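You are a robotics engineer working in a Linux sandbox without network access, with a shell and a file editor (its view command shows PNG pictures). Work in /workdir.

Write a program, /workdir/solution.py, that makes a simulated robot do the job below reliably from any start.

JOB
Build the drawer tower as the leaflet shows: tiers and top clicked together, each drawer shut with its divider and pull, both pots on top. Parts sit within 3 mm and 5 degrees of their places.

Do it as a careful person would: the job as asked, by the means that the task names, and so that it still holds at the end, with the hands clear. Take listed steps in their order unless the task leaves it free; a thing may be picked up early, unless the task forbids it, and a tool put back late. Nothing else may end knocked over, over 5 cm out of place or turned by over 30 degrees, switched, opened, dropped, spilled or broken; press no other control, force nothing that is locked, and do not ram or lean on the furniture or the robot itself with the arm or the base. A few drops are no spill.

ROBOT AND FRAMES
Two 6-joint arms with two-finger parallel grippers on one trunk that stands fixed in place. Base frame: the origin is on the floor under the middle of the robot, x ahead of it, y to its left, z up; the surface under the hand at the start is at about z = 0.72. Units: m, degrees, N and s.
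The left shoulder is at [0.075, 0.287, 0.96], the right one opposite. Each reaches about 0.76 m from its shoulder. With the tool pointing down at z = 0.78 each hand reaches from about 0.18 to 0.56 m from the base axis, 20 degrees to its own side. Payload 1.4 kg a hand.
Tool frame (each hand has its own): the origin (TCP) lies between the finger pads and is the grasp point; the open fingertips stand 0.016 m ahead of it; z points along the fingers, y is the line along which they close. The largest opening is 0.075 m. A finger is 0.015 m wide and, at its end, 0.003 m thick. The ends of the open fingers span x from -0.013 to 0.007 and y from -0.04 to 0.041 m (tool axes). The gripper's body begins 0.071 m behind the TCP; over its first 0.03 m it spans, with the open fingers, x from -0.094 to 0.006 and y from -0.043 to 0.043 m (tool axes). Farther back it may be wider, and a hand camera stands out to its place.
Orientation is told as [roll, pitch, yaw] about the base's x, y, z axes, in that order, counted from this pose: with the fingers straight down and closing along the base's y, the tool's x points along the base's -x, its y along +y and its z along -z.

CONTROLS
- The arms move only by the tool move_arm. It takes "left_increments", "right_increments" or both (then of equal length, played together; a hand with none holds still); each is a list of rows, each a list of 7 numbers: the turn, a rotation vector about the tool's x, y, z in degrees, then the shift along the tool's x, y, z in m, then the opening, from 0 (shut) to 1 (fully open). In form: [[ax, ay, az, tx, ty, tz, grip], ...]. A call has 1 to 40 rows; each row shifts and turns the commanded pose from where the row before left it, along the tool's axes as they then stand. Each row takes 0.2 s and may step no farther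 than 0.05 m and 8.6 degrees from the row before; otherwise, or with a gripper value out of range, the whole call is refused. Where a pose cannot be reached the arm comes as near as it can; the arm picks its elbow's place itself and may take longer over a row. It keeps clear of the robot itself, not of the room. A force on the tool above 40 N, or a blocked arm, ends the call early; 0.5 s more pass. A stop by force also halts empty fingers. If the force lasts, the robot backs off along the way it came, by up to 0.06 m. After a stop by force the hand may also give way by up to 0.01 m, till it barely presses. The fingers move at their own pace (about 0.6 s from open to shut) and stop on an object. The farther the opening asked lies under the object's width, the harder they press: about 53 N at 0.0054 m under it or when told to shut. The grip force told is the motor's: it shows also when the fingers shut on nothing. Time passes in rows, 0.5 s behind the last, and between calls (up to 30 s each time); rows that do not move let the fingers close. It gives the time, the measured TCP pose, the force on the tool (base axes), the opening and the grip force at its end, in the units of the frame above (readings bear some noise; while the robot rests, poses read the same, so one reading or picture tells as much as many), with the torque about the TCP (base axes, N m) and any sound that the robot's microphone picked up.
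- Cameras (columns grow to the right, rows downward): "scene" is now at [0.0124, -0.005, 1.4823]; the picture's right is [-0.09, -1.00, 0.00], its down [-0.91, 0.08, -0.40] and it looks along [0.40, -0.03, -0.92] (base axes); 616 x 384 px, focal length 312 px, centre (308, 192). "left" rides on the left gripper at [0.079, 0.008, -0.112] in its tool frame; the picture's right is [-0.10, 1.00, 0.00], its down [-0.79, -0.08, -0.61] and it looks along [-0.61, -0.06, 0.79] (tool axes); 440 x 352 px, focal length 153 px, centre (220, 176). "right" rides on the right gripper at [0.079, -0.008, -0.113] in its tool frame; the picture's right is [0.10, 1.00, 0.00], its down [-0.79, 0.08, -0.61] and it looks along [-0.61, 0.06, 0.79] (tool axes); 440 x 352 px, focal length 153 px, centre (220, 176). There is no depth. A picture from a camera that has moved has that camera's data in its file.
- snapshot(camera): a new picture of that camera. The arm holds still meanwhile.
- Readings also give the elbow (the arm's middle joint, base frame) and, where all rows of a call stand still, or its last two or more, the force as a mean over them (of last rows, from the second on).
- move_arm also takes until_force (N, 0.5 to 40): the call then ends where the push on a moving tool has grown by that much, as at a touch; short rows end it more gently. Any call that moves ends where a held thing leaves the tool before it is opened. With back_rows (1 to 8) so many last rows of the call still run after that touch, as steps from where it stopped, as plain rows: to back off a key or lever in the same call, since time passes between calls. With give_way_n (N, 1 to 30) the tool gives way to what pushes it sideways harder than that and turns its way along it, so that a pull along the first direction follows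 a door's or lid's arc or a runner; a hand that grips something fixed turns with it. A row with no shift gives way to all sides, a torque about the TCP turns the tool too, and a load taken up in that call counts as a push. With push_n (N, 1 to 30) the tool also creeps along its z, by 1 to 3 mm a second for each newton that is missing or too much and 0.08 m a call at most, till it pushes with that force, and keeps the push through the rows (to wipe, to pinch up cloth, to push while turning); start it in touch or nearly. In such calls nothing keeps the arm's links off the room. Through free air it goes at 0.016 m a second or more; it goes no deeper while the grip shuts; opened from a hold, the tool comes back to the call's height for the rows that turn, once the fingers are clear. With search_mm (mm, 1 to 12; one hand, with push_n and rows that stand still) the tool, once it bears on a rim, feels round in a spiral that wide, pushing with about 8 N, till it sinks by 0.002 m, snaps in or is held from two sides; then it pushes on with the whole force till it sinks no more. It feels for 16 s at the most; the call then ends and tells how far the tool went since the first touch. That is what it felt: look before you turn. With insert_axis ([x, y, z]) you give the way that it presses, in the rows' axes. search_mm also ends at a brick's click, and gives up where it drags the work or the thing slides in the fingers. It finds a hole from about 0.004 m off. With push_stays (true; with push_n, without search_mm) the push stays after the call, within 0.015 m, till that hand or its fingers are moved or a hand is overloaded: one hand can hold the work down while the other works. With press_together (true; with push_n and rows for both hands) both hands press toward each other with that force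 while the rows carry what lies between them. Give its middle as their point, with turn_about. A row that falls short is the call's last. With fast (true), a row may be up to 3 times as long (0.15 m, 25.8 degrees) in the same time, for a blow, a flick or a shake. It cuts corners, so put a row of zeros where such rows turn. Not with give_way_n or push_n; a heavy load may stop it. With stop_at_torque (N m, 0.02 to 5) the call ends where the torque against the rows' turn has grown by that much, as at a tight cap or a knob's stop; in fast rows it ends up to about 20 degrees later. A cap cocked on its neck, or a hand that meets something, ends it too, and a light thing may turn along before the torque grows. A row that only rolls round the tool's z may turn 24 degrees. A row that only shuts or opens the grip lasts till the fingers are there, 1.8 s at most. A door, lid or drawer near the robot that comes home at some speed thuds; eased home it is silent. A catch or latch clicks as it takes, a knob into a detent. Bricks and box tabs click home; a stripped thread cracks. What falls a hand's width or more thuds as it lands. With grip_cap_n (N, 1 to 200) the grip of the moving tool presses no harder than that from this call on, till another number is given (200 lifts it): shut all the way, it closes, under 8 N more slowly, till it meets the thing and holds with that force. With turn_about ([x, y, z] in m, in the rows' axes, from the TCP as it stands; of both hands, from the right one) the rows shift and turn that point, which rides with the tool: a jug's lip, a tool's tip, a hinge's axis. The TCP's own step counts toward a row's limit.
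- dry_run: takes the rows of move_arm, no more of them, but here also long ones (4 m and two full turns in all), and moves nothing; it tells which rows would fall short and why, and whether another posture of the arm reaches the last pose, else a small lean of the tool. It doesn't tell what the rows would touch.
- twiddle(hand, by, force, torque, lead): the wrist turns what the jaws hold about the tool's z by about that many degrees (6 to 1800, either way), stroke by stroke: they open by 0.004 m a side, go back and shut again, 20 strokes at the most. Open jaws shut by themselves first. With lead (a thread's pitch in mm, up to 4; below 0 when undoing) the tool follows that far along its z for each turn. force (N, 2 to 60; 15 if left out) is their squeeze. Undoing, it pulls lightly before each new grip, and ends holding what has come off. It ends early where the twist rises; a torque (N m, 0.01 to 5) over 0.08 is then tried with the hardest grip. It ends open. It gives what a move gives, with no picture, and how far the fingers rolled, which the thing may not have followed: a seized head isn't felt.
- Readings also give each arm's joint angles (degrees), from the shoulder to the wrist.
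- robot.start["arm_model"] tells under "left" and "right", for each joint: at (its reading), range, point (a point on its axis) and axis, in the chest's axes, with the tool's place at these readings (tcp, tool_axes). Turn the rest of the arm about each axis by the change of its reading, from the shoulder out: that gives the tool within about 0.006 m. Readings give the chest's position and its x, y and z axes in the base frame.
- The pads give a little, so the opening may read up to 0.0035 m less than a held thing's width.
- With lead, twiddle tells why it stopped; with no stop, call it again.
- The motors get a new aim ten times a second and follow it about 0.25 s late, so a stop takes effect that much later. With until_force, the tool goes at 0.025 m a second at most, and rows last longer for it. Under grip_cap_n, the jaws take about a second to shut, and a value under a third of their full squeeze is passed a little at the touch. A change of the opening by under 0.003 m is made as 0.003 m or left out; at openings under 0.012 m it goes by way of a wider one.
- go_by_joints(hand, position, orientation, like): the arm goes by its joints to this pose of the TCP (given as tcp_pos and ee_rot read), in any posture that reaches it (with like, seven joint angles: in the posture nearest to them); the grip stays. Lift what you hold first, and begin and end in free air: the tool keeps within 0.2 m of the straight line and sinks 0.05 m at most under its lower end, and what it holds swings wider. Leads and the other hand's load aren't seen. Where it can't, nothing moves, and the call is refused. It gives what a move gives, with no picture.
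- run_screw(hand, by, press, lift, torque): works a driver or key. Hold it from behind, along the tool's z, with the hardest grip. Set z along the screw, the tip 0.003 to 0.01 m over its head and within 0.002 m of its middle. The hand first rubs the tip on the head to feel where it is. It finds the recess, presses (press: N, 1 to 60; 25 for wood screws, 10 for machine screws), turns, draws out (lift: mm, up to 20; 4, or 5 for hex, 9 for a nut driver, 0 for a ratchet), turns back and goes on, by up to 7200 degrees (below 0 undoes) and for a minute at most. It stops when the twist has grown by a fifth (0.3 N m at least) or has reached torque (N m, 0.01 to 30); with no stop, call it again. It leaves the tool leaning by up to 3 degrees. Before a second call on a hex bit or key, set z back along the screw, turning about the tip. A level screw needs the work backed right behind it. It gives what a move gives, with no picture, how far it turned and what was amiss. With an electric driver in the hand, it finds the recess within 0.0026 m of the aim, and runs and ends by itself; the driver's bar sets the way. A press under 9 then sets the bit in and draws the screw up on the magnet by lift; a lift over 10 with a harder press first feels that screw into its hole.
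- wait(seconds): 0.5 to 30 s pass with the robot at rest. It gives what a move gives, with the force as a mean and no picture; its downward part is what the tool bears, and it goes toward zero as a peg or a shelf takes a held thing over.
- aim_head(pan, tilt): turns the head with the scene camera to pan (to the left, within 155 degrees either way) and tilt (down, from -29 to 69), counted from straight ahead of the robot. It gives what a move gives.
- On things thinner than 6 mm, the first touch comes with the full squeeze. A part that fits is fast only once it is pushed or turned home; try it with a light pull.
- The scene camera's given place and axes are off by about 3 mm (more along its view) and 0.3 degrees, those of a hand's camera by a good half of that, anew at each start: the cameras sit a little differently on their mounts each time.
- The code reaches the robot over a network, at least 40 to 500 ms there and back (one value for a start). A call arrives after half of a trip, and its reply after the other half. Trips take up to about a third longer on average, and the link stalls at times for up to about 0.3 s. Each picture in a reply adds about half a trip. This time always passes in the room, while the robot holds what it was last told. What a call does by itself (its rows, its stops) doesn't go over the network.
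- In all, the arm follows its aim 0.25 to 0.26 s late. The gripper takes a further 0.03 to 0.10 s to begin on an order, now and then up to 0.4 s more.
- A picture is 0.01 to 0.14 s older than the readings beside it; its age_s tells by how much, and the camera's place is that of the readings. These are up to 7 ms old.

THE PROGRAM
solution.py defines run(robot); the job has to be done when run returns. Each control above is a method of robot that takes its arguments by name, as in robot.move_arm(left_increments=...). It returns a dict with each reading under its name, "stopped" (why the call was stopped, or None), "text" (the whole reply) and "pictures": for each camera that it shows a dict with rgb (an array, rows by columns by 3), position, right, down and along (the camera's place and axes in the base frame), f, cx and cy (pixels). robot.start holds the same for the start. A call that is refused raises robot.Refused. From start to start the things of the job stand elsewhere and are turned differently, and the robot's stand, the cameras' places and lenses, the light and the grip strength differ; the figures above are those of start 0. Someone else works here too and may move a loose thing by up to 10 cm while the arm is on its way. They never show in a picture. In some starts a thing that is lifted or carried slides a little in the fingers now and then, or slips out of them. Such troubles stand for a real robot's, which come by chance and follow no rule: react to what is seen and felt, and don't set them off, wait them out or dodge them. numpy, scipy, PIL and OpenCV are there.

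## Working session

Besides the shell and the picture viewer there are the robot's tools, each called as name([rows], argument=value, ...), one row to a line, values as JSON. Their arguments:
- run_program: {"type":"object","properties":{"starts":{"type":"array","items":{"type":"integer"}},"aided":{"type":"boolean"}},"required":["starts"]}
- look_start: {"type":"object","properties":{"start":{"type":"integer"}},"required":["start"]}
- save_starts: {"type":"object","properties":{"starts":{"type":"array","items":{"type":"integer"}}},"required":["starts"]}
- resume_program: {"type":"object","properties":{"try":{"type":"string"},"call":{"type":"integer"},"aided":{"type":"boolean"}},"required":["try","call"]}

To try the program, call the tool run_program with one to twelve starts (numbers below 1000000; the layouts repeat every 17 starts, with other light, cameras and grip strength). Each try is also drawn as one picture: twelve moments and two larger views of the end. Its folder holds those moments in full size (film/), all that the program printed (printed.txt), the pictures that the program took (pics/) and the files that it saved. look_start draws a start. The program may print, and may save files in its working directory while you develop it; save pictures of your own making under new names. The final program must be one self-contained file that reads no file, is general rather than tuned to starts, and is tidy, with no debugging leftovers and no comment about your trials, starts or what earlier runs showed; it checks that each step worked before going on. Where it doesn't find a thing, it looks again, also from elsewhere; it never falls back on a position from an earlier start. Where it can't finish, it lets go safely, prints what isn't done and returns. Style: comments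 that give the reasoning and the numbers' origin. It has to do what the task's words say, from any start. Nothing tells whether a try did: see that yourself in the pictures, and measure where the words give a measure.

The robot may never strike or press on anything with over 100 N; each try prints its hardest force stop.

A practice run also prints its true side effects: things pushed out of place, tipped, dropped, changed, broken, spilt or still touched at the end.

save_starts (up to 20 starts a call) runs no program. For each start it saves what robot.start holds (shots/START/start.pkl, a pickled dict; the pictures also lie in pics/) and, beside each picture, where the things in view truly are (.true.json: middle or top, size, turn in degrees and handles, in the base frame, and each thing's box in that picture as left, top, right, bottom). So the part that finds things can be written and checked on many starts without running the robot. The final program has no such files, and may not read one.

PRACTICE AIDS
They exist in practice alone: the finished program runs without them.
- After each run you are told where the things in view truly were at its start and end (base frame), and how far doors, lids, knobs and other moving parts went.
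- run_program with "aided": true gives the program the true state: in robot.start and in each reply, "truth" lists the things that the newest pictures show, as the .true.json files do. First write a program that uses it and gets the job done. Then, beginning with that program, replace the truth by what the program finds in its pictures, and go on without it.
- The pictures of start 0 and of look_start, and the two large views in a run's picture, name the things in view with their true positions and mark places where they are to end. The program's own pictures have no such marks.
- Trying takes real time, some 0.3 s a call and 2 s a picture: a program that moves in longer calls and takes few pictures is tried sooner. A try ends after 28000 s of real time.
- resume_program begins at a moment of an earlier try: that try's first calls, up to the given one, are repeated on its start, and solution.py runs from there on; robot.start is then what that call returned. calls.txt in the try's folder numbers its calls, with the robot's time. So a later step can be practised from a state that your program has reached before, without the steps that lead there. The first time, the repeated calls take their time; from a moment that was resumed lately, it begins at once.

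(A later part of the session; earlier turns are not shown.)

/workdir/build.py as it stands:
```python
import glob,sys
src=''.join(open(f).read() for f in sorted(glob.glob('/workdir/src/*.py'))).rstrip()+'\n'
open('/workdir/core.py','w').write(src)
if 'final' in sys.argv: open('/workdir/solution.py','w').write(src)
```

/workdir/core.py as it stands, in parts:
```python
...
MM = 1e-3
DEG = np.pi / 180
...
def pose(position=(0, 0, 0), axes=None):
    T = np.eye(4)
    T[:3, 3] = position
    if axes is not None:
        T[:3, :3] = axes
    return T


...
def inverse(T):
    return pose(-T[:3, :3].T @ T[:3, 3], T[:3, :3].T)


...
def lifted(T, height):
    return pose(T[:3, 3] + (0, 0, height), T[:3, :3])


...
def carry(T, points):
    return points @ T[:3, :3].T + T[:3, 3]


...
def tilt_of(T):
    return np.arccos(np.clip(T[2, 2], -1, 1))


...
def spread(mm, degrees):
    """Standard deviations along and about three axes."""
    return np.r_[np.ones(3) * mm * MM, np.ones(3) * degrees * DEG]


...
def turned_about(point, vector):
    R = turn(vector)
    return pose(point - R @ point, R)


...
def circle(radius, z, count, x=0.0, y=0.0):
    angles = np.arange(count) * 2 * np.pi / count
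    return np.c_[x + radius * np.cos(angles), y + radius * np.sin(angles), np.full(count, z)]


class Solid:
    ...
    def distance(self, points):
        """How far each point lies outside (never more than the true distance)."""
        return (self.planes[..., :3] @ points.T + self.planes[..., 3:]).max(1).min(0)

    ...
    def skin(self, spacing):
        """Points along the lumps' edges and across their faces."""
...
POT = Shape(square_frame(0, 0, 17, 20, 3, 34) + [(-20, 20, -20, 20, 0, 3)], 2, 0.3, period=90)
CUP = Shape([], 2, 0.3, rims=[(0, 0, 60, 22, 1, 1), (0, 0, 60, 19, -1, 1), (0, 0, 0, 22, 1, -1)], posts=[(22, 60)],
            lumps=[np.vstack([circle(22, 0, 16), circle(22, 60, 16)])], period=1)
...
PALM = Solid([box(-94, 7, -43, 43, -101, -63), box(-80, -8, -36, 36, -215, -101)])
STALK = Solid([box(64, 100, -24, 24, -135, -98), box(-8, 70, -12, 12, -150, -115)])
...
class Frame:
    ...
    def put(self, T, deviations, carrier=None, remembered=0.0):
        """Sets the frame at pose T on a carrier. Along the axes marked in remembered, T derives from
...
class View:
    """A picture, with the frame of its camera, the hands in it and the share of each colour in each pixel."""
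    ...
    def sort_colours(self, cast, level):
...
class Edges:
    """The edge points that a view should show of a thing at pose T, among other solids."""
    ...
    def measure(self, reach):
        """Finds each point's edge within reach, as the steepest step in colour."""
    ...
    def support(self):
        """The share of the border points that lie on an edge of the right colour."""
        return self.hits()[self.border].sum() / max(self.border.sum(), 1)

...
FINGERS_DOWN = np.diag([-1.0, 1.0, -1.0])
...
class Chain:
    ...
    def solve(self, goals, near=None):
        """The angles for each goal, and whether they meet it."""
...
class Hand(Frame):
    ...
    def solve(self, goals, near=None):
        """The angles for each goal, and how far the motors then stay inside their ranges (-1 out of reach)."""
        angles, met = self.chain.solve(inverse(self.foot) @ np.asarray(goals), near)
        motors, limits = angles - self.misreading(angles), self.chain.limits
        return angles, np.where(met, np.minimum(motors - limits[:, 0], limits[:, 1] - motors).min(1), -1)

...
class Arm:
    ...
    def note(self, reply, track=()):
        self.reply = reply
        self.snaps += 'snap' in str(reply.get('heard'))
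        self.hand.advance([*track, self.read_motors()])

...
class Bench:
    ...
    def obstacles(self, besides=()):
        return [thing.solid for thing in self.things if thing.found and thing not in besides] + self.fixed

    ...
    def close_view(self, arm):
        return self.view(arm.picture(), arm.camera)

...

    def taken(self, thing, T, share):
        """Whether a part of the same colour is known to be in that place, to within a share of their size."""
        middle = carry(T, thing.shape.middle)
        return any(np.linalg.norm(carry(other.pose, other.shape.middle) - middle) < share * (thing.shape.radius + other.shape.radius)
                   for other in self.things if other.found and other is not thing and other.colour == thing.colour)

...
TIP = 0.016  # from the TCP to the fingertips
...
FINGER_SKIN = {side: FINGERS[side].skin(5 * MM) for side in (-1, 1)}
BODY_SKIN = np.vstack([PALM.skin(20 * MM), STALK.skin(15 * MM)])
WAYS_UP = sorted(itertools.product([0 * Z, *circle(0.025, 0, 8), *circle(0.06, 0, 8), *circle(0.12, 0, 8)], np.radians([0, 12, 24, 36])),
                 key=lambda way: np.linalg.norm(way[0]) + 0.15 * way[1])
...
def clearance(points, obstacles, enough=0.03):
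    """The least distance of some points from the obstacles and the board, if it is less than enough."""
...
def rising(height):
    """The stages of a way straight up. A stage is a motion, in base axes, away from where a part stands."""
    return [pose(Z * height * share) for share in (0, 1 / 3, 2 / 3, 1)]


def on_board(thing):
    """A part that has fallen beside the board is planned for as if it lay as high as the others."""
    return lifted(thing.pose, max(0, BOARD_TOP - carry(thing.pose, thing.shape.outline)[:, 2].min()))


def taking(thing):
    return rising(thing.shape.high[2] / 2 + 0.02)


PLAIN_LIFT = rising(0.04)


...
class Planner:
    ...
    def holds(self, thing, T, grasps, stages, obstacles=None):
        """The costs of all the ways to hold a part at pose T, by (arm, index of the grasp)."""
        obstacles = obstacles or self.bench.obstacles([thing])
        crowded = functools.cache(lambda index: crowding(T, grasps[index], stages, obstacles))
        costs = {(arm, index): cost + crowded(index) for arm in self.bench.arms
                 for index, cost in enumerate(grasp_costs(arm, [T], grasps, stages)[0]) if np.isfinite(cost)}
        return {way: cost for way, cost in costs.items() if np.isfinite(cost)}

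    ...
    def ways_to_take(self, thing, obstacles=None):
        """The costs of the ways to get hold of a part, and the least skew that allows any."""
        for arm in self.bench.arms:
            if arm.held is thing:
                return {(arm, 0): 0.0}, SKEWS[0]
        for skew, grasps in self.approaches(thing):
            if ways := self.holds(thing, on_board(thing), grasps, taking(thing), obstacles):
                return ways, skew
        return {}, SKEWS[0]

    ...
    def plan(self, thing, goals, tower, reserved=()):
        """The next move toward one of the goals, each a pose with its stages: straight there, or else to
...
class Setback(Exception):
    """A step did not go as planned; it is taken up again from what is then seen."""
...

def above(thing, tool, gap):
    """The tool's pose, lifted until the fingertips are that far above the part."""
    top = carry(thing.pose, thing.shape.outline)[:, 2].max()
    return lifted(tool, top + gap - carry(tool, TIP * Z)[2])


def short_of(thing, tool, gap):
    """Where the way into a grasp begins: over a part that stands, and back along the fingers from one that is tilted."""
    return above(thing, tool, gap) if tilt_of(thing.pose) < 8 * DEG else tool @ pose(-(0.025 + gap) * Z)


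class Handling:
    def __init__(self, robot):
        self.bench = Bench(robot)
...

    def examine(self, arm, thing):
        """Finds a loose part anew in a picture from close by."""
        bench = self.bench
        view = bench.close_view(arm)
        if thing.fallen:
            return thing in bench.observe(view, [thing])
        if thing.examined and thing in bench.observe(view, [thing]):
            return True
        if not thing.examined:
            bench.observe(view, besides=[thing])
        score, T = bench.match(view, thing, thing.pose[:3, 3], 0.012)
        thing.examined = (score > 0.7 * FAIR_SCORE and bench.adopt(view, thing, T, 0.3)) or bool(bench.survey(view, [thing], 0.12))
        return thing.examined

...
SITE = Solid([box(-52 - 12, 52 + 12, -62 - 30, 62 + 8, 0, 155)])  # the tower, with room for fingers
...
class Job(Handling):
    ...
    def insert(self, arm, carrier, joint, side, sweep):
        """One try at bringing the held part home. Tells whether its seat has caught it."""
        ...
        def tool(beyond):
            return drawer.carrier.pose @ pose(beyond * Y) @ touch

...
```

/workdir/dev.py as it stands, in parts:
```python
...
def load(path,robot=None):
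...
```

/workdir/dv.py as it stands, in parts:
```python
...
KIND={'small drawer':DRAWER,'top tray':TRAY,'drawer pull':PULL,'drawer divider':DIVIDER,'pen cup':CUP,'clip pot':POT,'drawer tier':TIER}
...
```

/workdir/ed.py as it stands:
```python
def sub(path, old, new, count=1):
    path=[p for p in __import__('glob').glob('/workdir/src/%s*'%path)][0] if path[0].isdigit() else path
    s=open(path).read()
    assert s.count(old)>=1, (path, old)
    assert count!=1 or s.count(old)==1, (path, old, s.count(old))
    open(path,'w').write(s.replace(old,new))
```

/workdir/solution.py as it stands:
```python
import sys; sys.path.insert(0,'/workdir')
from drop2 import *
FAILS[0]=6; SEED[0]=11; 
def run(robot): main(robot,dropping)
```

View /workdir/v/a.png

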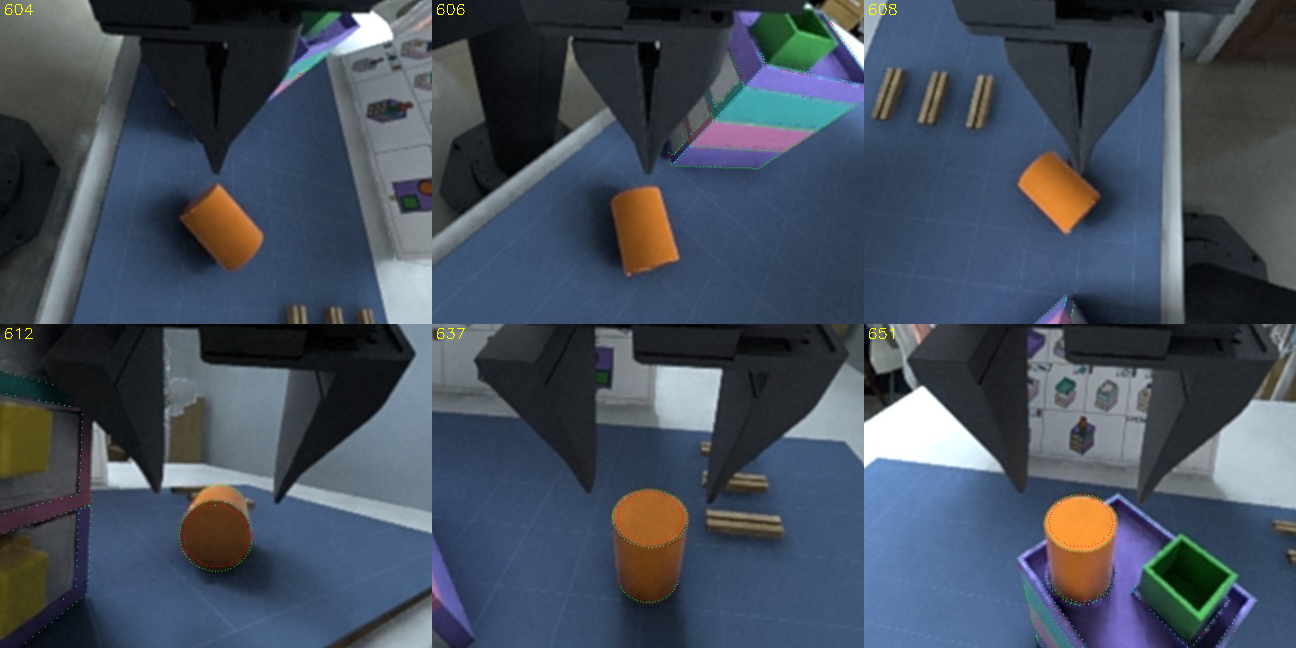

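```bash
cd /workdir && cat > /tmp/q.py <<'E'
import sys; sys.path.insert(0,'/workdir')
from dev import *
j=load('/workdir/runs/054_start10/ck_b368.pkl'); b=j.bench
ch=b.arms[1].chain; print((carry(inverse(ch.tool),ch.points)/MM).round(), (ch.axes@ch.tool[:3,:3]).round(2), np.degrees(ch.zero))
c=pickle.load(open('/workdir/runs/054_start11/calls.pkl','rb')); r=c[613][3]
T=pose(r['right_tcp_pos'],Rotation.from_euler('xyz',r['right_ee_rot'],degrees=True).as_matrix()@FINGERS_DOWN)
print(T.round(3)); 
for p in ((0,0,-.15),(0,0,-.2),(-.044,0,-.2),(-.044,0,-.25)): print(p,carry(T,np.array(p)))
E
python3 /tmp/q.py; python3 - <<'E'
import cv2,glob
fs=sorted(glob.glob('/workdir/runs/054_start11/film/*')); print([f.split('/')[-1] for f in fs])
E
```

```text
[[ 254. -181.   33.]
 [ 236. -171.   -8.]
 [ 170. -132. -261.]
 [ -44.   -0. -240.]
 [ -78.   21. -166.]
 [ -44.    0. -131.]] [[-0.   -0.   -1.  ]
 [ 0.52  0.85 -0.  ]
 [ 0.52  0.85 -0.  ]
 [ 0.52  0.85 -0.  ]
 [ 0.85 -0.52 -0.  ]
 [ 0.   -0.    1.  ]] [31.76 16.9  91.47 71.56 90.24 31.5 ]
[[-0.497  0.586  0.639  0.354]
 [ 0.399  0.809 -0.432 -0.157]
 [-0.771  0.04  -0.636  0.771]
 [ 0.     0.     0.     1.   ]]
(0, 0, -0.15) [ 0.258 -0.092  0.866]
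(0, 0, -0.2) [ 0.226 -0.071  0.898]
(-0.044, 0, -0.2) [ 0.248 -0.088  0.932]
(-0.044, 0, -0.25) [ 0.216 -0.066  0.964]
['00_0s.png', '01_128s.png', '02_230s.png', '03_422s.png', '04_504s.png', '05_650s.png', '06_811s.png', '07_899s.png', '08_970s.png', '09_1045s.png', '10_1086s.png', '11_1239s.png']
```

```bash
cd /workdir && ls runs/054_start11/*.pkl | tr '\n' ' '; cat > /tmp/q.py <<'E'
import sys; sys.path.insert(0,'/workdir')
from dev import *
j=load(sorted(glob.glob('/workdir/runs/054_start11/ck_r60*.pkl'))[0]); b=j.bench; arm=b.arms[1]
c=pickle.load(open('/workdir/runs/054_start11/calls.pkl','rb'))
for k in (608,610,612,613,617):
    arm.note(c[k][3]); T=arm.hand.pose; ob=b.obstacles([b.cup])
    print(k+1,'palm',*['%s %.0f'%(nm_,clearance(carry(T,s),o,.2)/MM) for s in (PALM.skin(.01),STALK.skin(.01)) for nm_,o in (('tower',[t.solid for t in b.things if t.built]),('plate',b.fixed[:1]))], 'wrist centre',min(s.distance(carry(inverse(P)@T,np.array([[-.044,0,-.166]])))[0] for s,P,_ in ob).round(3), np.degrees(arm.hand.motors).round())
print(np.degrees(arm.chain.limits).round().T)
E
python3 /tmp/q.py
```

```text
runs/054_start11/calls.pkl runs/054_start11/ck_b172.pkl runs/054_start11/ck_b251.pkl runs/054_start11/ck_b273.pkl runs/054_start11/ck_b335.pkl runs/054_start11/ck_b451.pkl runs/054_start11/ck_b470.pkl runs/054_start11/ck_b556.pkl runs/054_start11/ck_b597.pkl runs/054_start11/ck_b671.pkl runs/054_start11/ck_b89.pkl runs/054_start11/ck_r100.pkl runs/054_start11/ck_r183.pkl runs/054_start11/ck_r262.pkl runs/054_start11/ck_r462.pkl runs/054_start11/ck_r481.pkl runs/054_start11/ck_r608.pkl runs/054_start11/ck_s0.pkl runs/054_start11/ck_s1.pkl runs/054_start11/ck_s10.pkl runs/054_start11/ck_s11.pkl runs/054_start11/ck_s12.pkl runs/054_start11/ck_s13.pkl runs/054_start11/ck_s14.pkl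 runs/054_start11/ck_s2.pkl runs/054_start11/ck_s3.pkl runs/054_start11/ck_s4.pkl runs/054_start11/ck_s5.pkl runs/054_start11/ck_s6.pkl runs/054_start11/ck_s7.pkl runs/054_start11/ck_s8.pkl runs/054_start11/ck_s9.pkl runs/054_start11/ck_stock.pkl runs/054_start11/drops.pkl runs/054_start11/meta.pkl runs/054_start11/start.pkl 609 palm tower 22 plate 72 tower 50 plate 19 wrist centre 0.088 [ 46.  12. 136.  24. 139.  79.]
611 palm tower 6 plate 55 tower 38 plate 19 wrist centre 0.07 [ 50.  22. 133.  20. 140.  84.]
613 palm tower 7 plate 56 tower 22 plate 28 wrist centre 0.057 [ 43.  26. 136.   3. 139.  73.]
614 palm tower 8 plate 56 tower 20 plate 28 wrist centre 0.057 [ 43.  26. 136.   3. 139.  73.]
618 palm tower 13 plate 64 tower 36 plate 42 wrist centre 0.069 [ 42.  24. 135.  12. 139.  73.]
[[-148.  -88.    2.  -88.    2. -118.]
 [ 173.  118.  175.   88.  178.  118.]]
```

View /workdir/runs/054_start11/film/10_1086s.png

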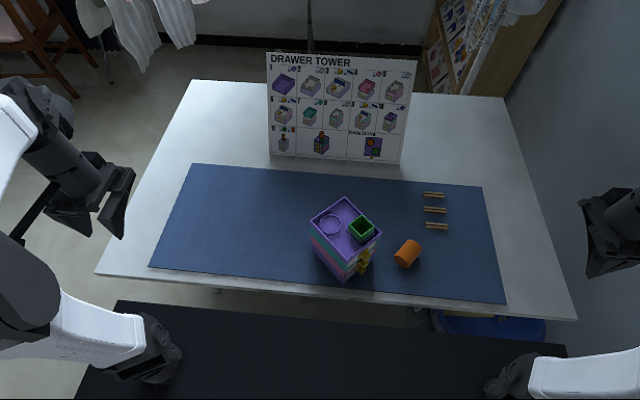

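```bash
cd /workdir && python3 - <<'E'
from ed import sub
sub('60','''BODY_SKIN = np.vstack([PALM.skin(20 * MM), STALK.skin(15 * MM)])
''','''WRIST_SKIN = np.vstack([circle(0.06 * np.cos(a), -0.166 + 0.06 * np.sin(a), 18, x=-0.044)  # a ball round its two last axes
                        for a in np.radians([-20, 0, 20, 40])])
BODY_SKIN = np.vstack([PALM.skin(20 * MM), STALK.skin(15 * MM), WRIST_SKIN])
''')
sub('70','''def above(thing, tool, gap):
    """The tool's pose, lifted until the fingertips are that far above the part."""
    top = carry(thing.pose, thing.shape.outline)[:, 2].max()
    return lifted(tool, top + gap - carry(tool, TIP * Z)[2])


def short_of(thing, tool, gap):
    """Where the way into a grasp begins: over a part that stands, and back along the fingers from one that is tilted."""
    return above(thing, tool, gap) if tilt_of(thing.pose) < 8 * DEG else tool @ pose(-(0.025 + gap) * Z)


''','')
sub('60','''PLAIN_LIFT = rising(0.04)
''','''def above(thing, tool, gap):
    """The tool's pose, lifted until the fingertips are that far above the part."""
    top = carry(thing.pose, thing.shape.outline)[:, 2].max()
    return lifted(tool, top + gap - carry(tool, TIP * Z)[2])


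def short_of(thing, tool, gap):
    """Where the way into a grasp begins: over a part that stands, and back along the fingers from one that is tilted."""
    return above(thing, tool, gap) if tilt_of(thing.pose) < 8 * DEG else tool @ pose(-(0.025 + gap) * Z)


PLAIN_LIFT = rising(0.04)
''')
sub('60','''            if ways := self.holds(thing, on_board(thing), grasps, taking(thing), obstacles):
                return ways, skew
''','''            ways = self.holds(thing, on_board(thing), grasps, taking(thing), obstacles)
            if thing.fallen:
                ways = {(arm, index): cost for (arm, index), cost in ways.items()
                        if arm.hand.solve([short_of(thing, thing.pose @ grasps[index].pose, 0.02)])[1][0] > 2 * DEG}
            if ways:
                return ways, skew
''')
sub('50','''    def taken(self, thing, T, share):
''','''    def turn_over_if_closed(self, view, pot):
        """From the side a pot looks the same either way up; only its open end shows inner edges.
        Tells whether the view shows it the other way round than it was believed to be."""
        poses, evidence = (pot.pose, pot.pose @ turned_about(pot.shape.middle, np.pi * X)), []
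        for T in poses:
            edges = Edges(view, SimpleNamespace(shape=pot.shape, colour=pot.colour, pose=T), T, self.obstacles([pot]))
            edges.measure(1.5)
            evidence.append(edges.evidence())
        wrong = evidence[1] > evidence[0] + 8
        if wrong:
            pot.put(poses[1], spread(1.5, 2))
        return wrong

    def taken(self, thing, T, share):
''')
sub('70','''    def examine(self, arm, thing):
        """Finds a loose part anew in a picture from close by."""
        bench = self.bench
        view = bench.close_view(arm)
        if thing.fallen:
''','''    def examine(self, arm, thing):
        """Finds a loose part anew in a picture from close by."""
        view = self.bench.close_view(arm)
        seen = self.recognise(view, thing)
        if seen and thing.shape in (POT, CUP) and thing.losses > 1 and self.bench.turn_over_if_closed(view, thing):
            raise Setback(f'the {thing.name} lies the other way round')
        return seen

    def recognise(self, view, thing):
        bench = self.bench
        if thing.fallen:
''')
E
python3 build.py; cat > /tmp/q.py <<'E'
import sys; sys.path.insert(0,'/workdir')
from dev import *
j=load('/workdir/runs/054_start10/ck_b368.pkl'); b=j.bench; t=b.tiers[2]
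ways,skew=j.planner.ways_to_take(t); print(len(ways),skew, j.planner.plan(t,[],(SITE,j.site,None)) is not None)
# evidence margins of the flip test on all recorded close views of the pots
import collections; M=collections.defaultdict(list)
for d in sorted(glob.glob('/workdir/runs/05[234]_start*')):
    if not os.path.exists(d+'/meta.pkl'): continue
    for m in pickle.load(open(d+'/meta.pkl','rb')):
        for i,(sh,col) in ((7,(POT,'green')),(8,(CUP,'orange'))):
            T,found,held=m['things'][i]
            if found and not held and T[2,3]<.77 and np.linalg.norm(T[:3,3]-m['cam'][:3,3])<.26:
                tr=[x for x in m['truth'] if KIND.get(x['name']) is sh]
                v=View(dict(rgb=cv2.imread(d+'/raw/%04d.png'%m['n'])[:,:,::-1],f=m['f'],cx=m['centre'][0]+.5,cy=m['centre'][1]+.5),SimpleNamespace(pose=m['cam']),[]); v.sort_colours(*m['light']); ev=[]
                for P in (T,T@turned_about(sh.middle,np.pi*X)):
                    e=Edges(v,SimpleNamespace(shape=sh,colour=col,pose=P),P,[])
                    if len(e)<20: break
                    e.measure(1.5); ev.append(e.evidence())
                    if len(ev)==1 and e.support()<.75: break
                if len(ev)==2 and tr: M[col,tr[0]['tilt']//45].append(round(ev[1]-ev[0]))
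for k,v in M.items(): print(k,len(v),sorted(v)[:3],sorted(v)[-8:])
E
python3 /tmp/q.py
```

```text
6 [0.244 0.   ] True
('orange', 0) 245 [-48, -48, -47] [0, 0, 0, 1, 2, 2, 3, 8]
('green', 0) 141 [-54, -54, -52] [0, 1, 1, 1, 1, 2, 3, 15]
('orange', 2) 1 [28] [28]
('orange', 4) 2 [8, 29] [8, 29]
```

```bash
cd /workdir && ls && wc -l src/*.py && grep -n "turn_over_if_closed" -A32 src/50_bench.py | head -120
```

```text
__pycache__
a1.py
a2.py
bel.py
build.py
c1.pkl
c1.py
c2.py
cl.py
core.py
core_old.py
dev.py
drop.py
drop2.py
dv.py
dv_old.py
e1.py
ed.py
fp.py
full.py
g1.pkl
g1.py
g2.py
g3.py
geo.py
kin.py
lay.py
ld.py
lg.sh
lk.py
ls.sh
md.sh
mk.sh
mt.py
pics
r1.py
r1_38_226.pkl
r1_38_228.pkl
r1_38_229.pkl
r1_38_230.pkl
r1_38_232.pkl
r1_38_233.pkl
r2.py
r3.py
r4.py
r5.py
r6.py
r7.py
r8.py
raw.py
rp.py
rt.py
runs
sc.py
sd.py
shots
sm.sh
so.py
sol_042.py
solution.py
src
src_040
src_041
src_046
src_052
start0
t1.py
t10.py
t11.py
t12.py
t13.py
t14.py
t15.py
t16.py
t17.py
t18.py
t19.py
t2.py
t20.py
t21.py
t22.py
t23.py
t24.out
t24.py
t25.py
t26.py
t27.py
t28.py
t29.pkl
t29.py
t3.py
t30.py
t31.py
t32.py
t4.py
t5.py
t6.py
t7.py
t8.py
t8_0.pkl
t8_1.pkl
t9.py
v
vw.py
x1.py
x2.py
xl.py
   113 src/10_geometry.py
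   141 src/20_shapes.py
   121 src/25_belief.py
   332 src/30_vision.py
   274 src/40_arm.py
   288 src/50_bench.py
   403 src/60_planner.py
   320 src/70_handling.py
   431 src/80_job.py
  2423 total
186:    def turn_over_if_closed(self, view, pot):
187-        """From the side a pot looks the same either way up; only its open end shows inner edges.
188-        Tells whether the view shows it the other way round than it was believed to be."""
189-        poses, evidence = (pot.pose, pot.pose @ turned_about(pot.shape.middle, np.pi * X)), []
190-        for T in poses:
191-            edges = Edges(view, SimpleNamespace(shape=pot.shape, colour=pot.colour, pose=T), T, self.obstacles([pot]))
192-            edges.measure(1.5)
193-            evidence.append(edges.evidence())
194-        wrong = evidence[1] > evidence[0] + 8
195-        if wrong:
196-            pot.put(poses[1], spread(1.5, 2))
197-        return wrong
198-
199-    def taken(self, thing, T, share):
200-        """Whether a part of the same colour is known to be in that place, to within a share of their size."""
201-        middle = carry(T, thing.shape.middle)
202-        return any(np.linalg.norm(carry(other.pose, other.shape.middle) - middle) < share * (thing.shape.radius + other.shape.radius)
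203-                   for other in self.things if other.found and other is not thing and other.colour == thing.colour)
204-
205-    def align(self, view, things):
206-        """Fits things that are uncertain as one body. Returns the Edges of those that the picture bears out."""
207-        lead, guesses, sets = things[0], {}, {}
208-        # A held part can only slide between the pads, a standing one only on the board.
209-        pivot = lead.carrier.pose @ PAD_PLANE if isinstance(lead.carrier, Hand) else lead.pose
210-        doubt = lead.doubt(view.frame)
211-        shift, twist, pixel = doubt[:3].max(), np.linalg.norm(doubt[3:] * pivot[:3, 2]), view.pixel_size(pivot[:3, 3])
212-        if shift + twist * lead.shape.radius > 1.5 * pixel:
213-            steps = min(int(3 * twist * lead.shape.radius / (2 * pixel)), 10)
214-            turns = np.linspace(-3, 3, 2 * steps + 1) * twist * (steps > 0)
215-            others = self.obstacles(things[:3])
216-            guesses = {lead: search(view, things[:3], others, pivot, 3.5 * shift + pixel, turns, 0.06)[1]}
217-        before = self.belief.snapshot()
218-        while things:
```

```bash
cd /workdir && cat build.py mk.sh md.sh sm.sh && cat t24.py && cat ed.py && nproc
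```

```text
import glob,sys
src=''.join(open(f).read() for f in sorted(glob.glob('/workdir/src/*.py'))).rstrip()+'\n'
open('/workdir/core.py','w').write(src)
if 'final' in sys.argv: open('/workdir/solution.py','w').write(src)
#!/bin/bash
# mk.sh [RUN:start ck [fails]] : dev solution.py, from the start or from a checkpoint (prints try and call)
cd /workdir; python3 build.py
if [ -n "$1" ]; then r=${1%%:*}; s=${1#*:}; d=runs/$(printf %03d $r)_start$s; ck="'/workdir/$d/ck_$2.pkl'"; grep "checkpoint $2 " $d/log.txt; else ck=None; fi
cat > solution.py <<F
import sys; sys.path.insert(0,'/workdir')
from dev import *
import drop2; drop2.P=dict.fromkeys(drop2.P,0)
FAILS[0]=${3:-4}
def run(robot): main(robot,whole,$ck)
F
#!/bin/bash
# md.sh seed : dev solution.py that drops things
cd /workdir; python3 build.py
cat > solution.py <<F
import sys; sys.path.insert(0,'/workdir')
from drop2 import *
FAILS[0]=${2:-5}; SEED[0]=$1; $3
def run(robot): main(robot,dropping)
F
#!/bin/bash
# sm.sh RUN[:start] : the unusual lines of each log
r=${1%%:*}; s=${1#*:}; [ "$s" = "$1" ] && s='*'
for d in runs/$(printf %03d $r)_start$s; do echo "## $d $(grep -c ^DONE $d/log.txt)"; grep -E 'DROP|LOCATE|HANDED|RESCUED|SETBACK|UNDONE|FAILED|MOVED|!!|Error|skew|Refused' $d/log.txt | grep -Ev 'None heard: (snap|thud)|has slipped' | sed -E "s/_tier//g; s/  */ /g; s/'//g; s/\[advance, /[/; s/^UNDONE.*/UNDONE/" | awk '{k=$1 $2 $3; if ($1=="SETBACK") k=$3 $4 $5 $6 $7; if (k==p) n++; else n=0; p=k; if (n<'${3:-2}') print; else if (n=='${3:-2}') print " ..."}' | cut -c1-${2:-130} | head -${4:-16}; done
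# the job on paper: t24.py layouts [seed]
from t4 import *
import core
from multiprocessing import Pool
class Paper(Job):
    def __init__(s,b): s.bench=b; s.planner=Planner(b); s.site=None; s.log=[]; s.parked=set()
    def inspect(s,t): t.examined=True
    def take(s,t,choose):
        m=choose()
        if m:
            s.now=t; s.log.append('%s:%s%s'%(t.name.split()[-1][:3] if t.shape is not TIER else t.name[:3],m.arm.side[0].upper(),'~%d,%d'%tuple((m.skew/DEG).round()) if m.skew.any() else ''))
            if t.shape is PULL and m.goal[2,3]>.73 and abs(k:=skid(m.arm,m.goal@m.grasp.pose)@m.goal[:3,0])>.3: s.log[-1]+='(%.1f)'%k
        return m
    def put_down(s,arm,goal): s.now.put(goal,standing(1,1)); s.log[-1]+='v'
def shuffle(b,rng):
    for t in b.things:
        if t.shape is DIVIDER: continue
        for k in range(30):
            T=upright(*(t.pose[:2,3]+rng.normal(0,.015,2)),BOARD_TOP,rng.uniform(0,7))
            if clearance(carry(T,t.shape.outline)+1e-2*Z,b.obstacles([t]))>.009 and min(s.distance(carry(inverse(P),carry(T,t.shape.outline))).min() for s,P,_ in b.obstacles([t]))>.012 and b.off_board(T[:3,3])<-.015 and T[0,3]>.186: t.put(T,standing(1,1)); break
def one(a):
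    s,seed=a; b=true_bench(s); t0=time.time()
    if seed: shuffle(b,np.random.default_rng(seed*100+s))
    b.fixed+=[(HOLDER,d.pose,'wood') for d in b.dividers]
    j=Paper(b); j.choose_site()
    try:
        j.set_base(b.tiers[0]); j.log.append('|')
        while (step:=j.next_step()):
            things,c,joint=step; t=j.nearest(things); seat=c.pose@joint.seat
            j.fetch(t,[(T,joint.stages(c,side)) for T in alike(t,seat) for side in (1,-1)]); t.put(seat,joint.play,c); t.built=True
        for p in b.pulls: j.pushes(p,.02)
        ok='ok'
    except Setback as e: ok='FAIL %s'%e; pickle.dump(j.bench.things[0].pose,open('/dev/null','wb'))
    return '%d/%d %s %.0fs %s'%(s,seed,ok,time.time()-t0,' '.join(l for l in j.log if l[-1] not in 'RL' or ok!='ok' and l is j.log[-1]))
if __name__=='__main__':
    for r in Pool(2).imap(one,[(s,k) for k in eval(sys.argv[2]) for s in eval(sys.argv[1])]): print(r,flush=True)
def sub(path, old, new, count=1):
    path=[p for p in __import__('glob').glob('/workdir/src/%s*'%path)][0] if path[0].isdigit() else path
    s=open(path).read()
    assert s.count(old)>=1, (path, old)
    assert count!=1 or s.count(old)==1, (path, old, s.count(old))
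    open(path,'w').write(s.replace(old,new))
2
```

```bash
cd /workdir && cat src/10_geometry.py src/20_shapes.py src/25_belief.py
```

```text
import contextlib
import functools
import itertools
import operator
from collections import namedtuple
from types import SimpleNamespace

import cv2
import numpy as np
from scipy.linalg import block_diag
from scipy.spatial import ConvexHull
from scipy.spatial.transform import Rotation

MM = 1e-3
DEG = np.pi / 180
first_of = operator.itemgetter(0)  # options are tuples with their cost or score first


# ---------------------------------------------------------------------------------------------
# Poses are 4 x 4 matrices. A small motion is (shift, turn) in base axes, about the pose's origin.
# ---------------------------------------------------------------------------------------------

def turn(vector):
    return cv2.Rodrigues(np.asarray(vector, float))[0]


def turn_of(matrix):
    return Rotation.from_matrix(matrix).as_rotvec()


def pose(position=(0, 0, 0), axes=None):
    T = np.eye(4)
    T[:3, 3] = position
    if axes is not None:
        T[:3, :3] = axes
    return T


def upright(x, y, z, yaw=0.0):
    return pose((x, y, z), turn((0, 0, yaw)))


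def inverse(T):
    return pose(-T[:3, :3].T @ T[:3, 3], T[:3, :3].T)


def moved(T, motion):
    return pose(T[:3, 3] + motion[:3], turn(motion[3:]) @ T[:3, :3])


def lifted(T, height):
    return pose(T[:3, 3] + (0, 0, height), T[:3, :3])


def motion_to(goal, T):
    return np.r_[goal[:3, 3] - T[:3, 3], turn_of(goal[:3, :3] @ T[:3, :3].T)]


def distances(poses, T):
    return np.linalg.norm(poses[..., :3, 3] - T[:3, 3], axis=-1)


def carry(T, points):
    return points @ T[:3, :3].T + T[:3, 3]


def yaw_of(T):
    return np.arctan2(T[1, 0] - T[0, 1], T[0, 0] + T[1, 1])


def tilt_of(T):
    return np.arccos(np.clip(T[2, 2], -1, 1))


def wrapped(angle):
    return (angle + np.pi) % (2 * np.pi) - np.pi


def unit(v):
    return v / np.maximum(np.linalg.norm(v, axis=-1, keepdims=True), 1e-12)


def squared_up(matrix):
    """The rotation nearest to a matrix of rounded readings."""
    U, _, V = np.linalg.svd(matrix)
    return U @ V


def skew(v):
    return np.array([[0, -v[2], v[1]], [v[2], 0, -v[0]], [-v[1], v[0], 0]])


def lever(offset):
    """Turns a small motion about one origin into the same motion about an origin that far away."""
    matrix = np.eye(6)
    matrix[:3, 3:] = -skew(offset)
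    return matrix


def spread(mm, degrees):
    """Standard deviations along and about three axes."""
    return np.r_[np.ones(3) * mm * MM, np.ones(3) * degrees * DEG]


def alongside(T, other, mm, degrees):
    return (np.abs(motion_to(T, other)) < spread(mm, degrees)).all()


def turned_about(point, vector):
    R = turn(vector)
    return pose(point - R @ point, R)


# ---------------------------------------------------------------------------------------------
# Shapes, in mm. A part's origin is the middle of its underside, its front is -y. The sizes were
# measured on close-up pictures of the parts from several sides.
# ---------------------------------------------------------------------------------------------

def box(x0, x1, y0, y1, z0, z1):
    return np.array(list(itertools.product((x0, x1), (y0, y1), (z0, z1))), float)


def both_sides(*boxes):
    return list(boxes) + [(-b[1], -b[0]) + b[2:] for b in boxes]


def square_frame(x, y, inner, outer, z0, z1):
    return [(x - outer, x - inner, y - outer, y + outer, z0, z1), (x + inner, x + outer, y - outer, y + outer, z0, z1),
            (x - inner, x + inner, y - outer, y - inner, z0, z1), (x - inner, x + inner, y + inner, y + outer, z0, z1)]


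def circle(radius, z, count, x=0.0, y=0.0):
    angles = np.arange(count) * 2 * np.pi / count
    return np.c_[x + radius * np.cos(angles), y + radius * np.sin(angles), np.full(count, z)]


class Solid:
    """A union of convex lumps, each given by its corners: hides what is behind it, and collides."""

    def __init__(self, lumps):
        self.lumps = [np.asarray(lump, float) * MM for lump in lumps]
        faces = [np.unique(ConvexHull(lump).equations.round(7), axis=0) for lump in self.lumps]
        most = max(map(len, faces))
        self.planes = np.array([np.resize(f, (most, 4)) for f in faces])
        corners = np.vstack(self.lumps)
        self.low, self.high = corners.min(0), corners.max(0)
        self.middle = (self.low + self.high) / 2
        self.radius = np.linalg.norm(corners - self.middle, axis=1).max()

    def distance(self, points):
        """How far each point lies outside (never more than the true distance)."""
        return (self.planes[..., :3] @ points.T + self.planes[..., 3:]).max(1).min(0)

    def hit(self, origin, rays):
        """For unit rays: how far the first face is (inf for a miss), and its normal."""
        normals = self.planes[..., :3]
        height = normals @ origin + self.planes[..., 3]
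        slope = normals @ rays.T
        with np.errstate(divide='ignore', invalid='ignore'):
            depth = -height[..., None] / slope
        entering = np.where(slope < 0, depth, -np.inf)
        near = entering.max(1)
        near[(near > np.where(slope >= 0, depth, np.inf).min(1)) | (near < 0)] = np.inf
        lump, index = near.argmin(0), np.arange(len(rays))
        return near[lump, index], normals[lump, entering[lump, :, index].argmax(1)]

    def skin(self, spacing):
        """Points along the lumps' edges and across their faces."""
        points = []
        for lump in self.lumps:
            for face in ConvexHull(lump).simplices:
                for a, b in itertools.combinations(lump[face], 2):
                    points.append(np.linspace(a, b, int(np.linalg.norm(b - a) / spacing) + 2))
        points = np.vstack(points)
        return points[np.unique((points / spacing * 1.5).round(), axis=0, return_index=True)[1]]


class Shape(Solid):
    """A solid with points along its outer edges, each with the normals of the two faces that meet
    there and the radius to which the edge is rounded. Turned by its period, it is the same again."""

    def __init__(self, boxes, spacing, rounding=0.0, rims=(), lumps=(), posts=(), period=360):
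        super().__init__([box(*b[:6]) for b in boxes] + list(lumps))
        edges = []
        limits = np.array([b[:6] for b in boxes], float).reshape(-1, 3, 2)
        for b, axis, i, j in itertools.product(range(len(boxes)), range(3), (0, 1), (0, 1)):
            u, v = [k for k in range(3) if k != axis]
            first, second = np.eye(3)[u] * (2 * i - 1), np.eye(3)[v] * (2 * j - 1)
            low, high = limits[b, axis]
            count = max(1, int((high - low) / spacing))
            points = np.zeros((count, 3))
            points[:, axis] = low + (high - low) * (np.arange(count) + 0.5) / count
            points[:, u], points[:, v] = limits[b, u, i], limits[b, v, j]
            # An edge of one box is an edge of the whole only where no other box adjoins it.
            for offset in (first - second, second - first, first + second):
                probe = (points + 0.05 * offset)[:, None]
                points = points[~((probe > limits[..., 0]) & (probe < limits[..., 1])).all(2).any(1)]
            radius = boxes[b][6] if len(boxes[b]) > 6 else rounding
            edges += [np.r_[p, first, second, radius] for p in points]
        for x, y, z, radius, outward, up in rims:
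            for d in circle(1, 0, int(2 * np.pi * radius / spacing)):
                edges.append(np.r_[d * radius + (x, y, z), d * outward, 0, 0, up, rounding])
        # A cylinder's outline is that of a square post with its four edges rounded all the way.
        for radius, height in posts:
            for a, b, z in itertools.product((-1, 1), (-1, 1), np.arange(spacing, height - 1, spacing)):
                edges.append(np.r_[a * radius, b * radius, z, a, 0, 0, 0, b, 0, radius])
        edges = np.array(edges)
        self.points, self.rounding = edges[:, :3] * MM, edges[:, 9] * MM
        self.first, self.second = edges[:, 3:6], edges[:, 6:9]
        self.outline, self.period = self.skin(8 * MM), period * DEG


def nearest_alike(shape, T, other):
    """Of the poses that a shape's symmetry makes the same as T, the one nearest to the other."""
    return T @ upright(0, 0, 0, shape.period * np.round(yaw_of(inverse(T) @ other) / shape.period))


TABLE_TOP, BOARD_TOP = 0.72, 0.726  # the work board is 6 mm thick
TIER = Shape(both_sides((43, 52, -62, 62, 6.7, 44)) + [(-52, 52, -62, 62, 0, 6.7), (-43, 43, 57.5, 62, 6.7, 44)], 3, 0.3,
             lumps=[box(x - 2, x + 2, y - 2, y + 2, 44, 50) for x in (-47.5, 47.5) for y in (-45, 55)])
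DRAWER = Shape(both_sides((39.4, 42.4, -59.4, 59.4, 4, 35), (11, 39.4, -59.4, -56.4, 4, 35),
                          (35.4, 39.4, 7, 10, 4, 32), (35.4, 39.4, 14, 17, 4, 32))
               + [(-42.4, 42.4, -59.4, 59.4, 0, 4), (-39.4, 39.4, 56.4, 59.4, 4, 35), (-11, 11, -59.4, -56.4, 4, 15.5)],
               3, 0.3)
TRAY = Shape(both_sides((49, 52, -62, 62, 9, 21)) + square_frame(20, -28, 20.6, 22.8, 9, 15)
             + [(-52, 52, -62, 62, 0, 9), (-49, 49, -62, -59, 9, 21), (-49, 49, 59, 62, 9, 21)], 3, 0.3,
             rims=[(-20, 28, 15, 22.7, -1, 1), (-20, 28, 15, 24.9, 1, 1)])
PULL = Shape([(-8, 8, -12, 2, 0, 18.5, 1.5), (-15, 15, 2, 5, 0, 19.5), (-10.5, 10.5, 5, 9, 0, 19.5),
              (-15, 15, 9, 12, 0, 19.5)], 1.3, 0.7)
DIVIDER = Shape([(-39, 39, -1.5, 1.5, 0, 30)], 1.5, 0.3, period=180)
POT = Shape(square_frame(0, 0, 17, 20, 3, 34) + [(-20, 20, -20, 20, 0, 3)], 2, 0.3, period=90)
CUP = Shape([], 2, 0.3, rims=[(0, 0, 60, 22, 1, 1), (0, 0, 60, 19, -1, 1), (0, 0, 0, 22, 1, -1)], posts=[(22, 60)],
            lumps=[np.vstack([circle(22, 0, 16), circle(22, 60, 16)])], period=1)
HOLDER = Shape([(-30, 30, -7, -2, 0, 9), (-30, 30, 2, 7, 0, 9)], 3)


def finger_slice(z, back, thickness):
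    return [(x, y, z) for x in (back, 7) for y in (0, thickness)]


# The gripper in its tool frame: a finger (its pad at y = 0) is a blade that widens and thickens
# toward its root. Behind the fingers come their slide, the motor, and the camera on its stalk.
FINGER_SLICES = [finger_slice(16, -8.5, 3), finger_slice(-12, -33, 8.5), finger_slice(-40, -60, 19),
                 finger_slice(-50, -94, 23), finger_slice(-71, -94, 23)]
FINGERS = {side: Solid([np.array(a + b) * (1, side, 1) for a, b in zip(FINGER_SLICES, FINGER_SLICES[1:])])
           for side in (-1, 1)}
PALM = Solid([box(-94, 7, -43, 43, -101, -63), box(-80, -8, -36, 36, -215, -101)])
STALK = Solid([box(64, 100, -24, 24, -135, -98), box(-8, 70, -12, 12, -150, -115)])
# The plate that carries both arms, in the base frame.
PLATE = Solid([box(-70, 160, -415, 415, 782, 850)])
# Where the leaflet may be, counted from the middle of the board with x toward its far edge.
LEAFLET = Solid([[(x + lean, y, z) for x in (205, 400) for y in (-260, 260) for lean, z in ((0, 0), (70, 300))]])


# ---------------------------------------------------------------------------------------------
# The belief: a Kalman filter over the poses of all parts and the errors of arms and cameras.
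# ---------------------------------------------------------------------------------------------

class Belief:
    """One vector with one covariance, so that a picture of one thing corrects all that is tied to it."""

    def __init__(self):
        self.values, self.covariance, self.frames = np.zeros(0), np.zeros((0, 0)), []

    def enrol(self, frame, deviations):
        slot = len(self.values) + np.arange(len(deviations))
        self.values = np.r_[self.values, np.zeros(len(slot))]
        self.covariance = block_diag(self.covariance, np.diag(deviations ** 2))
        self.frames.append(frame)
        return slot

    def set(self, values):
        self.values = values
        for frame in sorted(self.frames, key=Frame.depth):
            frame.refresh()

    def snapshot(self):
        return self.values, self.covariance.copy(), [(frame.anchor, frame.carrier) for frame in self.frames]

    def restore(self, snapshot):
        values, covariance, anchors = snapshot
        self.covariance = covariance.copy()
        for frame, (anchor, carrier) in zip(self.frames, anchors):
            frame.anchor, frame.carrier = anchor, carrier
        self.set(values)

    def mix(self, slot, rows, noise):
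        """The errors in a slot become these combinations of all errors, plus fresh noise."""
        self.covariance[slot] = rows @ self.covariance
        self.covariance[:, slot] = self.covariance @ rows.T
        self.covariance[slot, slot] += noise ** 2


class Frame:
    """An estimated pose that rides on a carrier (None for the base). Its errors are counted along
    and about its own axes; its jacobian tells how it moves with each value of the belief."""

    def __init__(self, belief, anchor, deviations, carrier=None):
        self.belief, self.anchor, self.carrier = belief, anchor, carrier
        self.slot = belief.enrol(self, deviations)

    def depth(self):
        return self.carrier.depth() + 1 if self.carrier else 0

    def rides_on(self, other):
        return self.carrier is other or (self.carrier is not None and self.carrier.rides_on(other))

    def refresh(self):
        error = self.belief.values[self.slot]
        self.local = self.anchor @ pose(error[:3], turn(error[3:]))
        self.pose = self.carrier.pose @ self.local if self.carrier else self.local
        self.jacobian = self.share_of(self.carrier)
        self.jacobian[:3, self.slot[:3]] = self.jacobian[3:, self.slot[3:]] = self.pose[:3, :3]

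    def share_of(self, other):
        if other is None:
            return np.zeros((6, len(self.belief.values)))
        return lever(self.pose[:3, 3] - other.pose[:3, 3]) @ other.jacobian

    def against(self, other):
        """The jacobian of this frame's motion as seen from the other."""
        return self.jacobian - self.share_of(other)

    def put(self, T, deviations, carrier=None, remembered=0.0):
        """Sets the frame at pose T on a carrier. Along the axes marked in remembered, T derives from
        the estimate so far and inherits its errors."""
        rows = np.kron(np.eye(2), T[:3, :3].T) @ self.against(carrier)
        self.belief.mix(self.slot, rows * (np.ones(6) * remembered)[:, None], deviations)
        self.anchor, self.carrier = inverse(carrier.pose) @ T if carrier else T, carrier
        values = self.belief.values.copy()
        values[self.slot] = 0
        self.belief.set(values)

    def loosen(self, deviations):
        self.belief.covariance[self.slot, self.slot] += deviations ** 2

    def doubt(self, other):
        """The standard deviations of its motion as seen from the other frame, in base axes."""
        rows = self.against(other)
        return np.sqrt(np.einsum('ij,ij->i', rows @ self.belief.covariance, rows))


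class Thing(Frame):
    """A part of the kit, or a fixed thing that is only in the way."""

    def __init__(self, belief, name, shape, colour):
        super().__init__(belief, np.eye(4), np.zeros(6))
        self.name, self.shape, self.colour = name, shape, colour
        self.found = self.examined = self.built = self.home = False
        self.lead = 0.0  # the evidence so far that it does not stand turned half round
        self.tries = 0  # at pushing it home
        self.losses = 0  # how often its place was not known; from the second time on, it may have fallen

    @property
    def solid(self):
        return self.shape, self.pose, self.colour

    @property
    def fallen(self):
        """Whether it is loose and does not stand on the board."""
        return self.found and not self.carrier and (tilt_of(self.pose) > DEG or abs(self.pose[2, 3] - BOARD_TOP) > MM)

    def body(self):
        """The part on which it rests in the end, if it has been built in; else itself."""
        return self.carrier.body() if isinstance(self.carrier, Thing) else self

    def forget(self, upset=False):
        self.found = self.examined = False
        self.losses += 2 if upset else 1
        self.put(self.pose, np.zeros(6))

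    def turn_nearest_to(self, T):
        self.put(nearest_alike(self.shape, self.pose, T), np.zeros(6), self.carrier, remembered=1)
```

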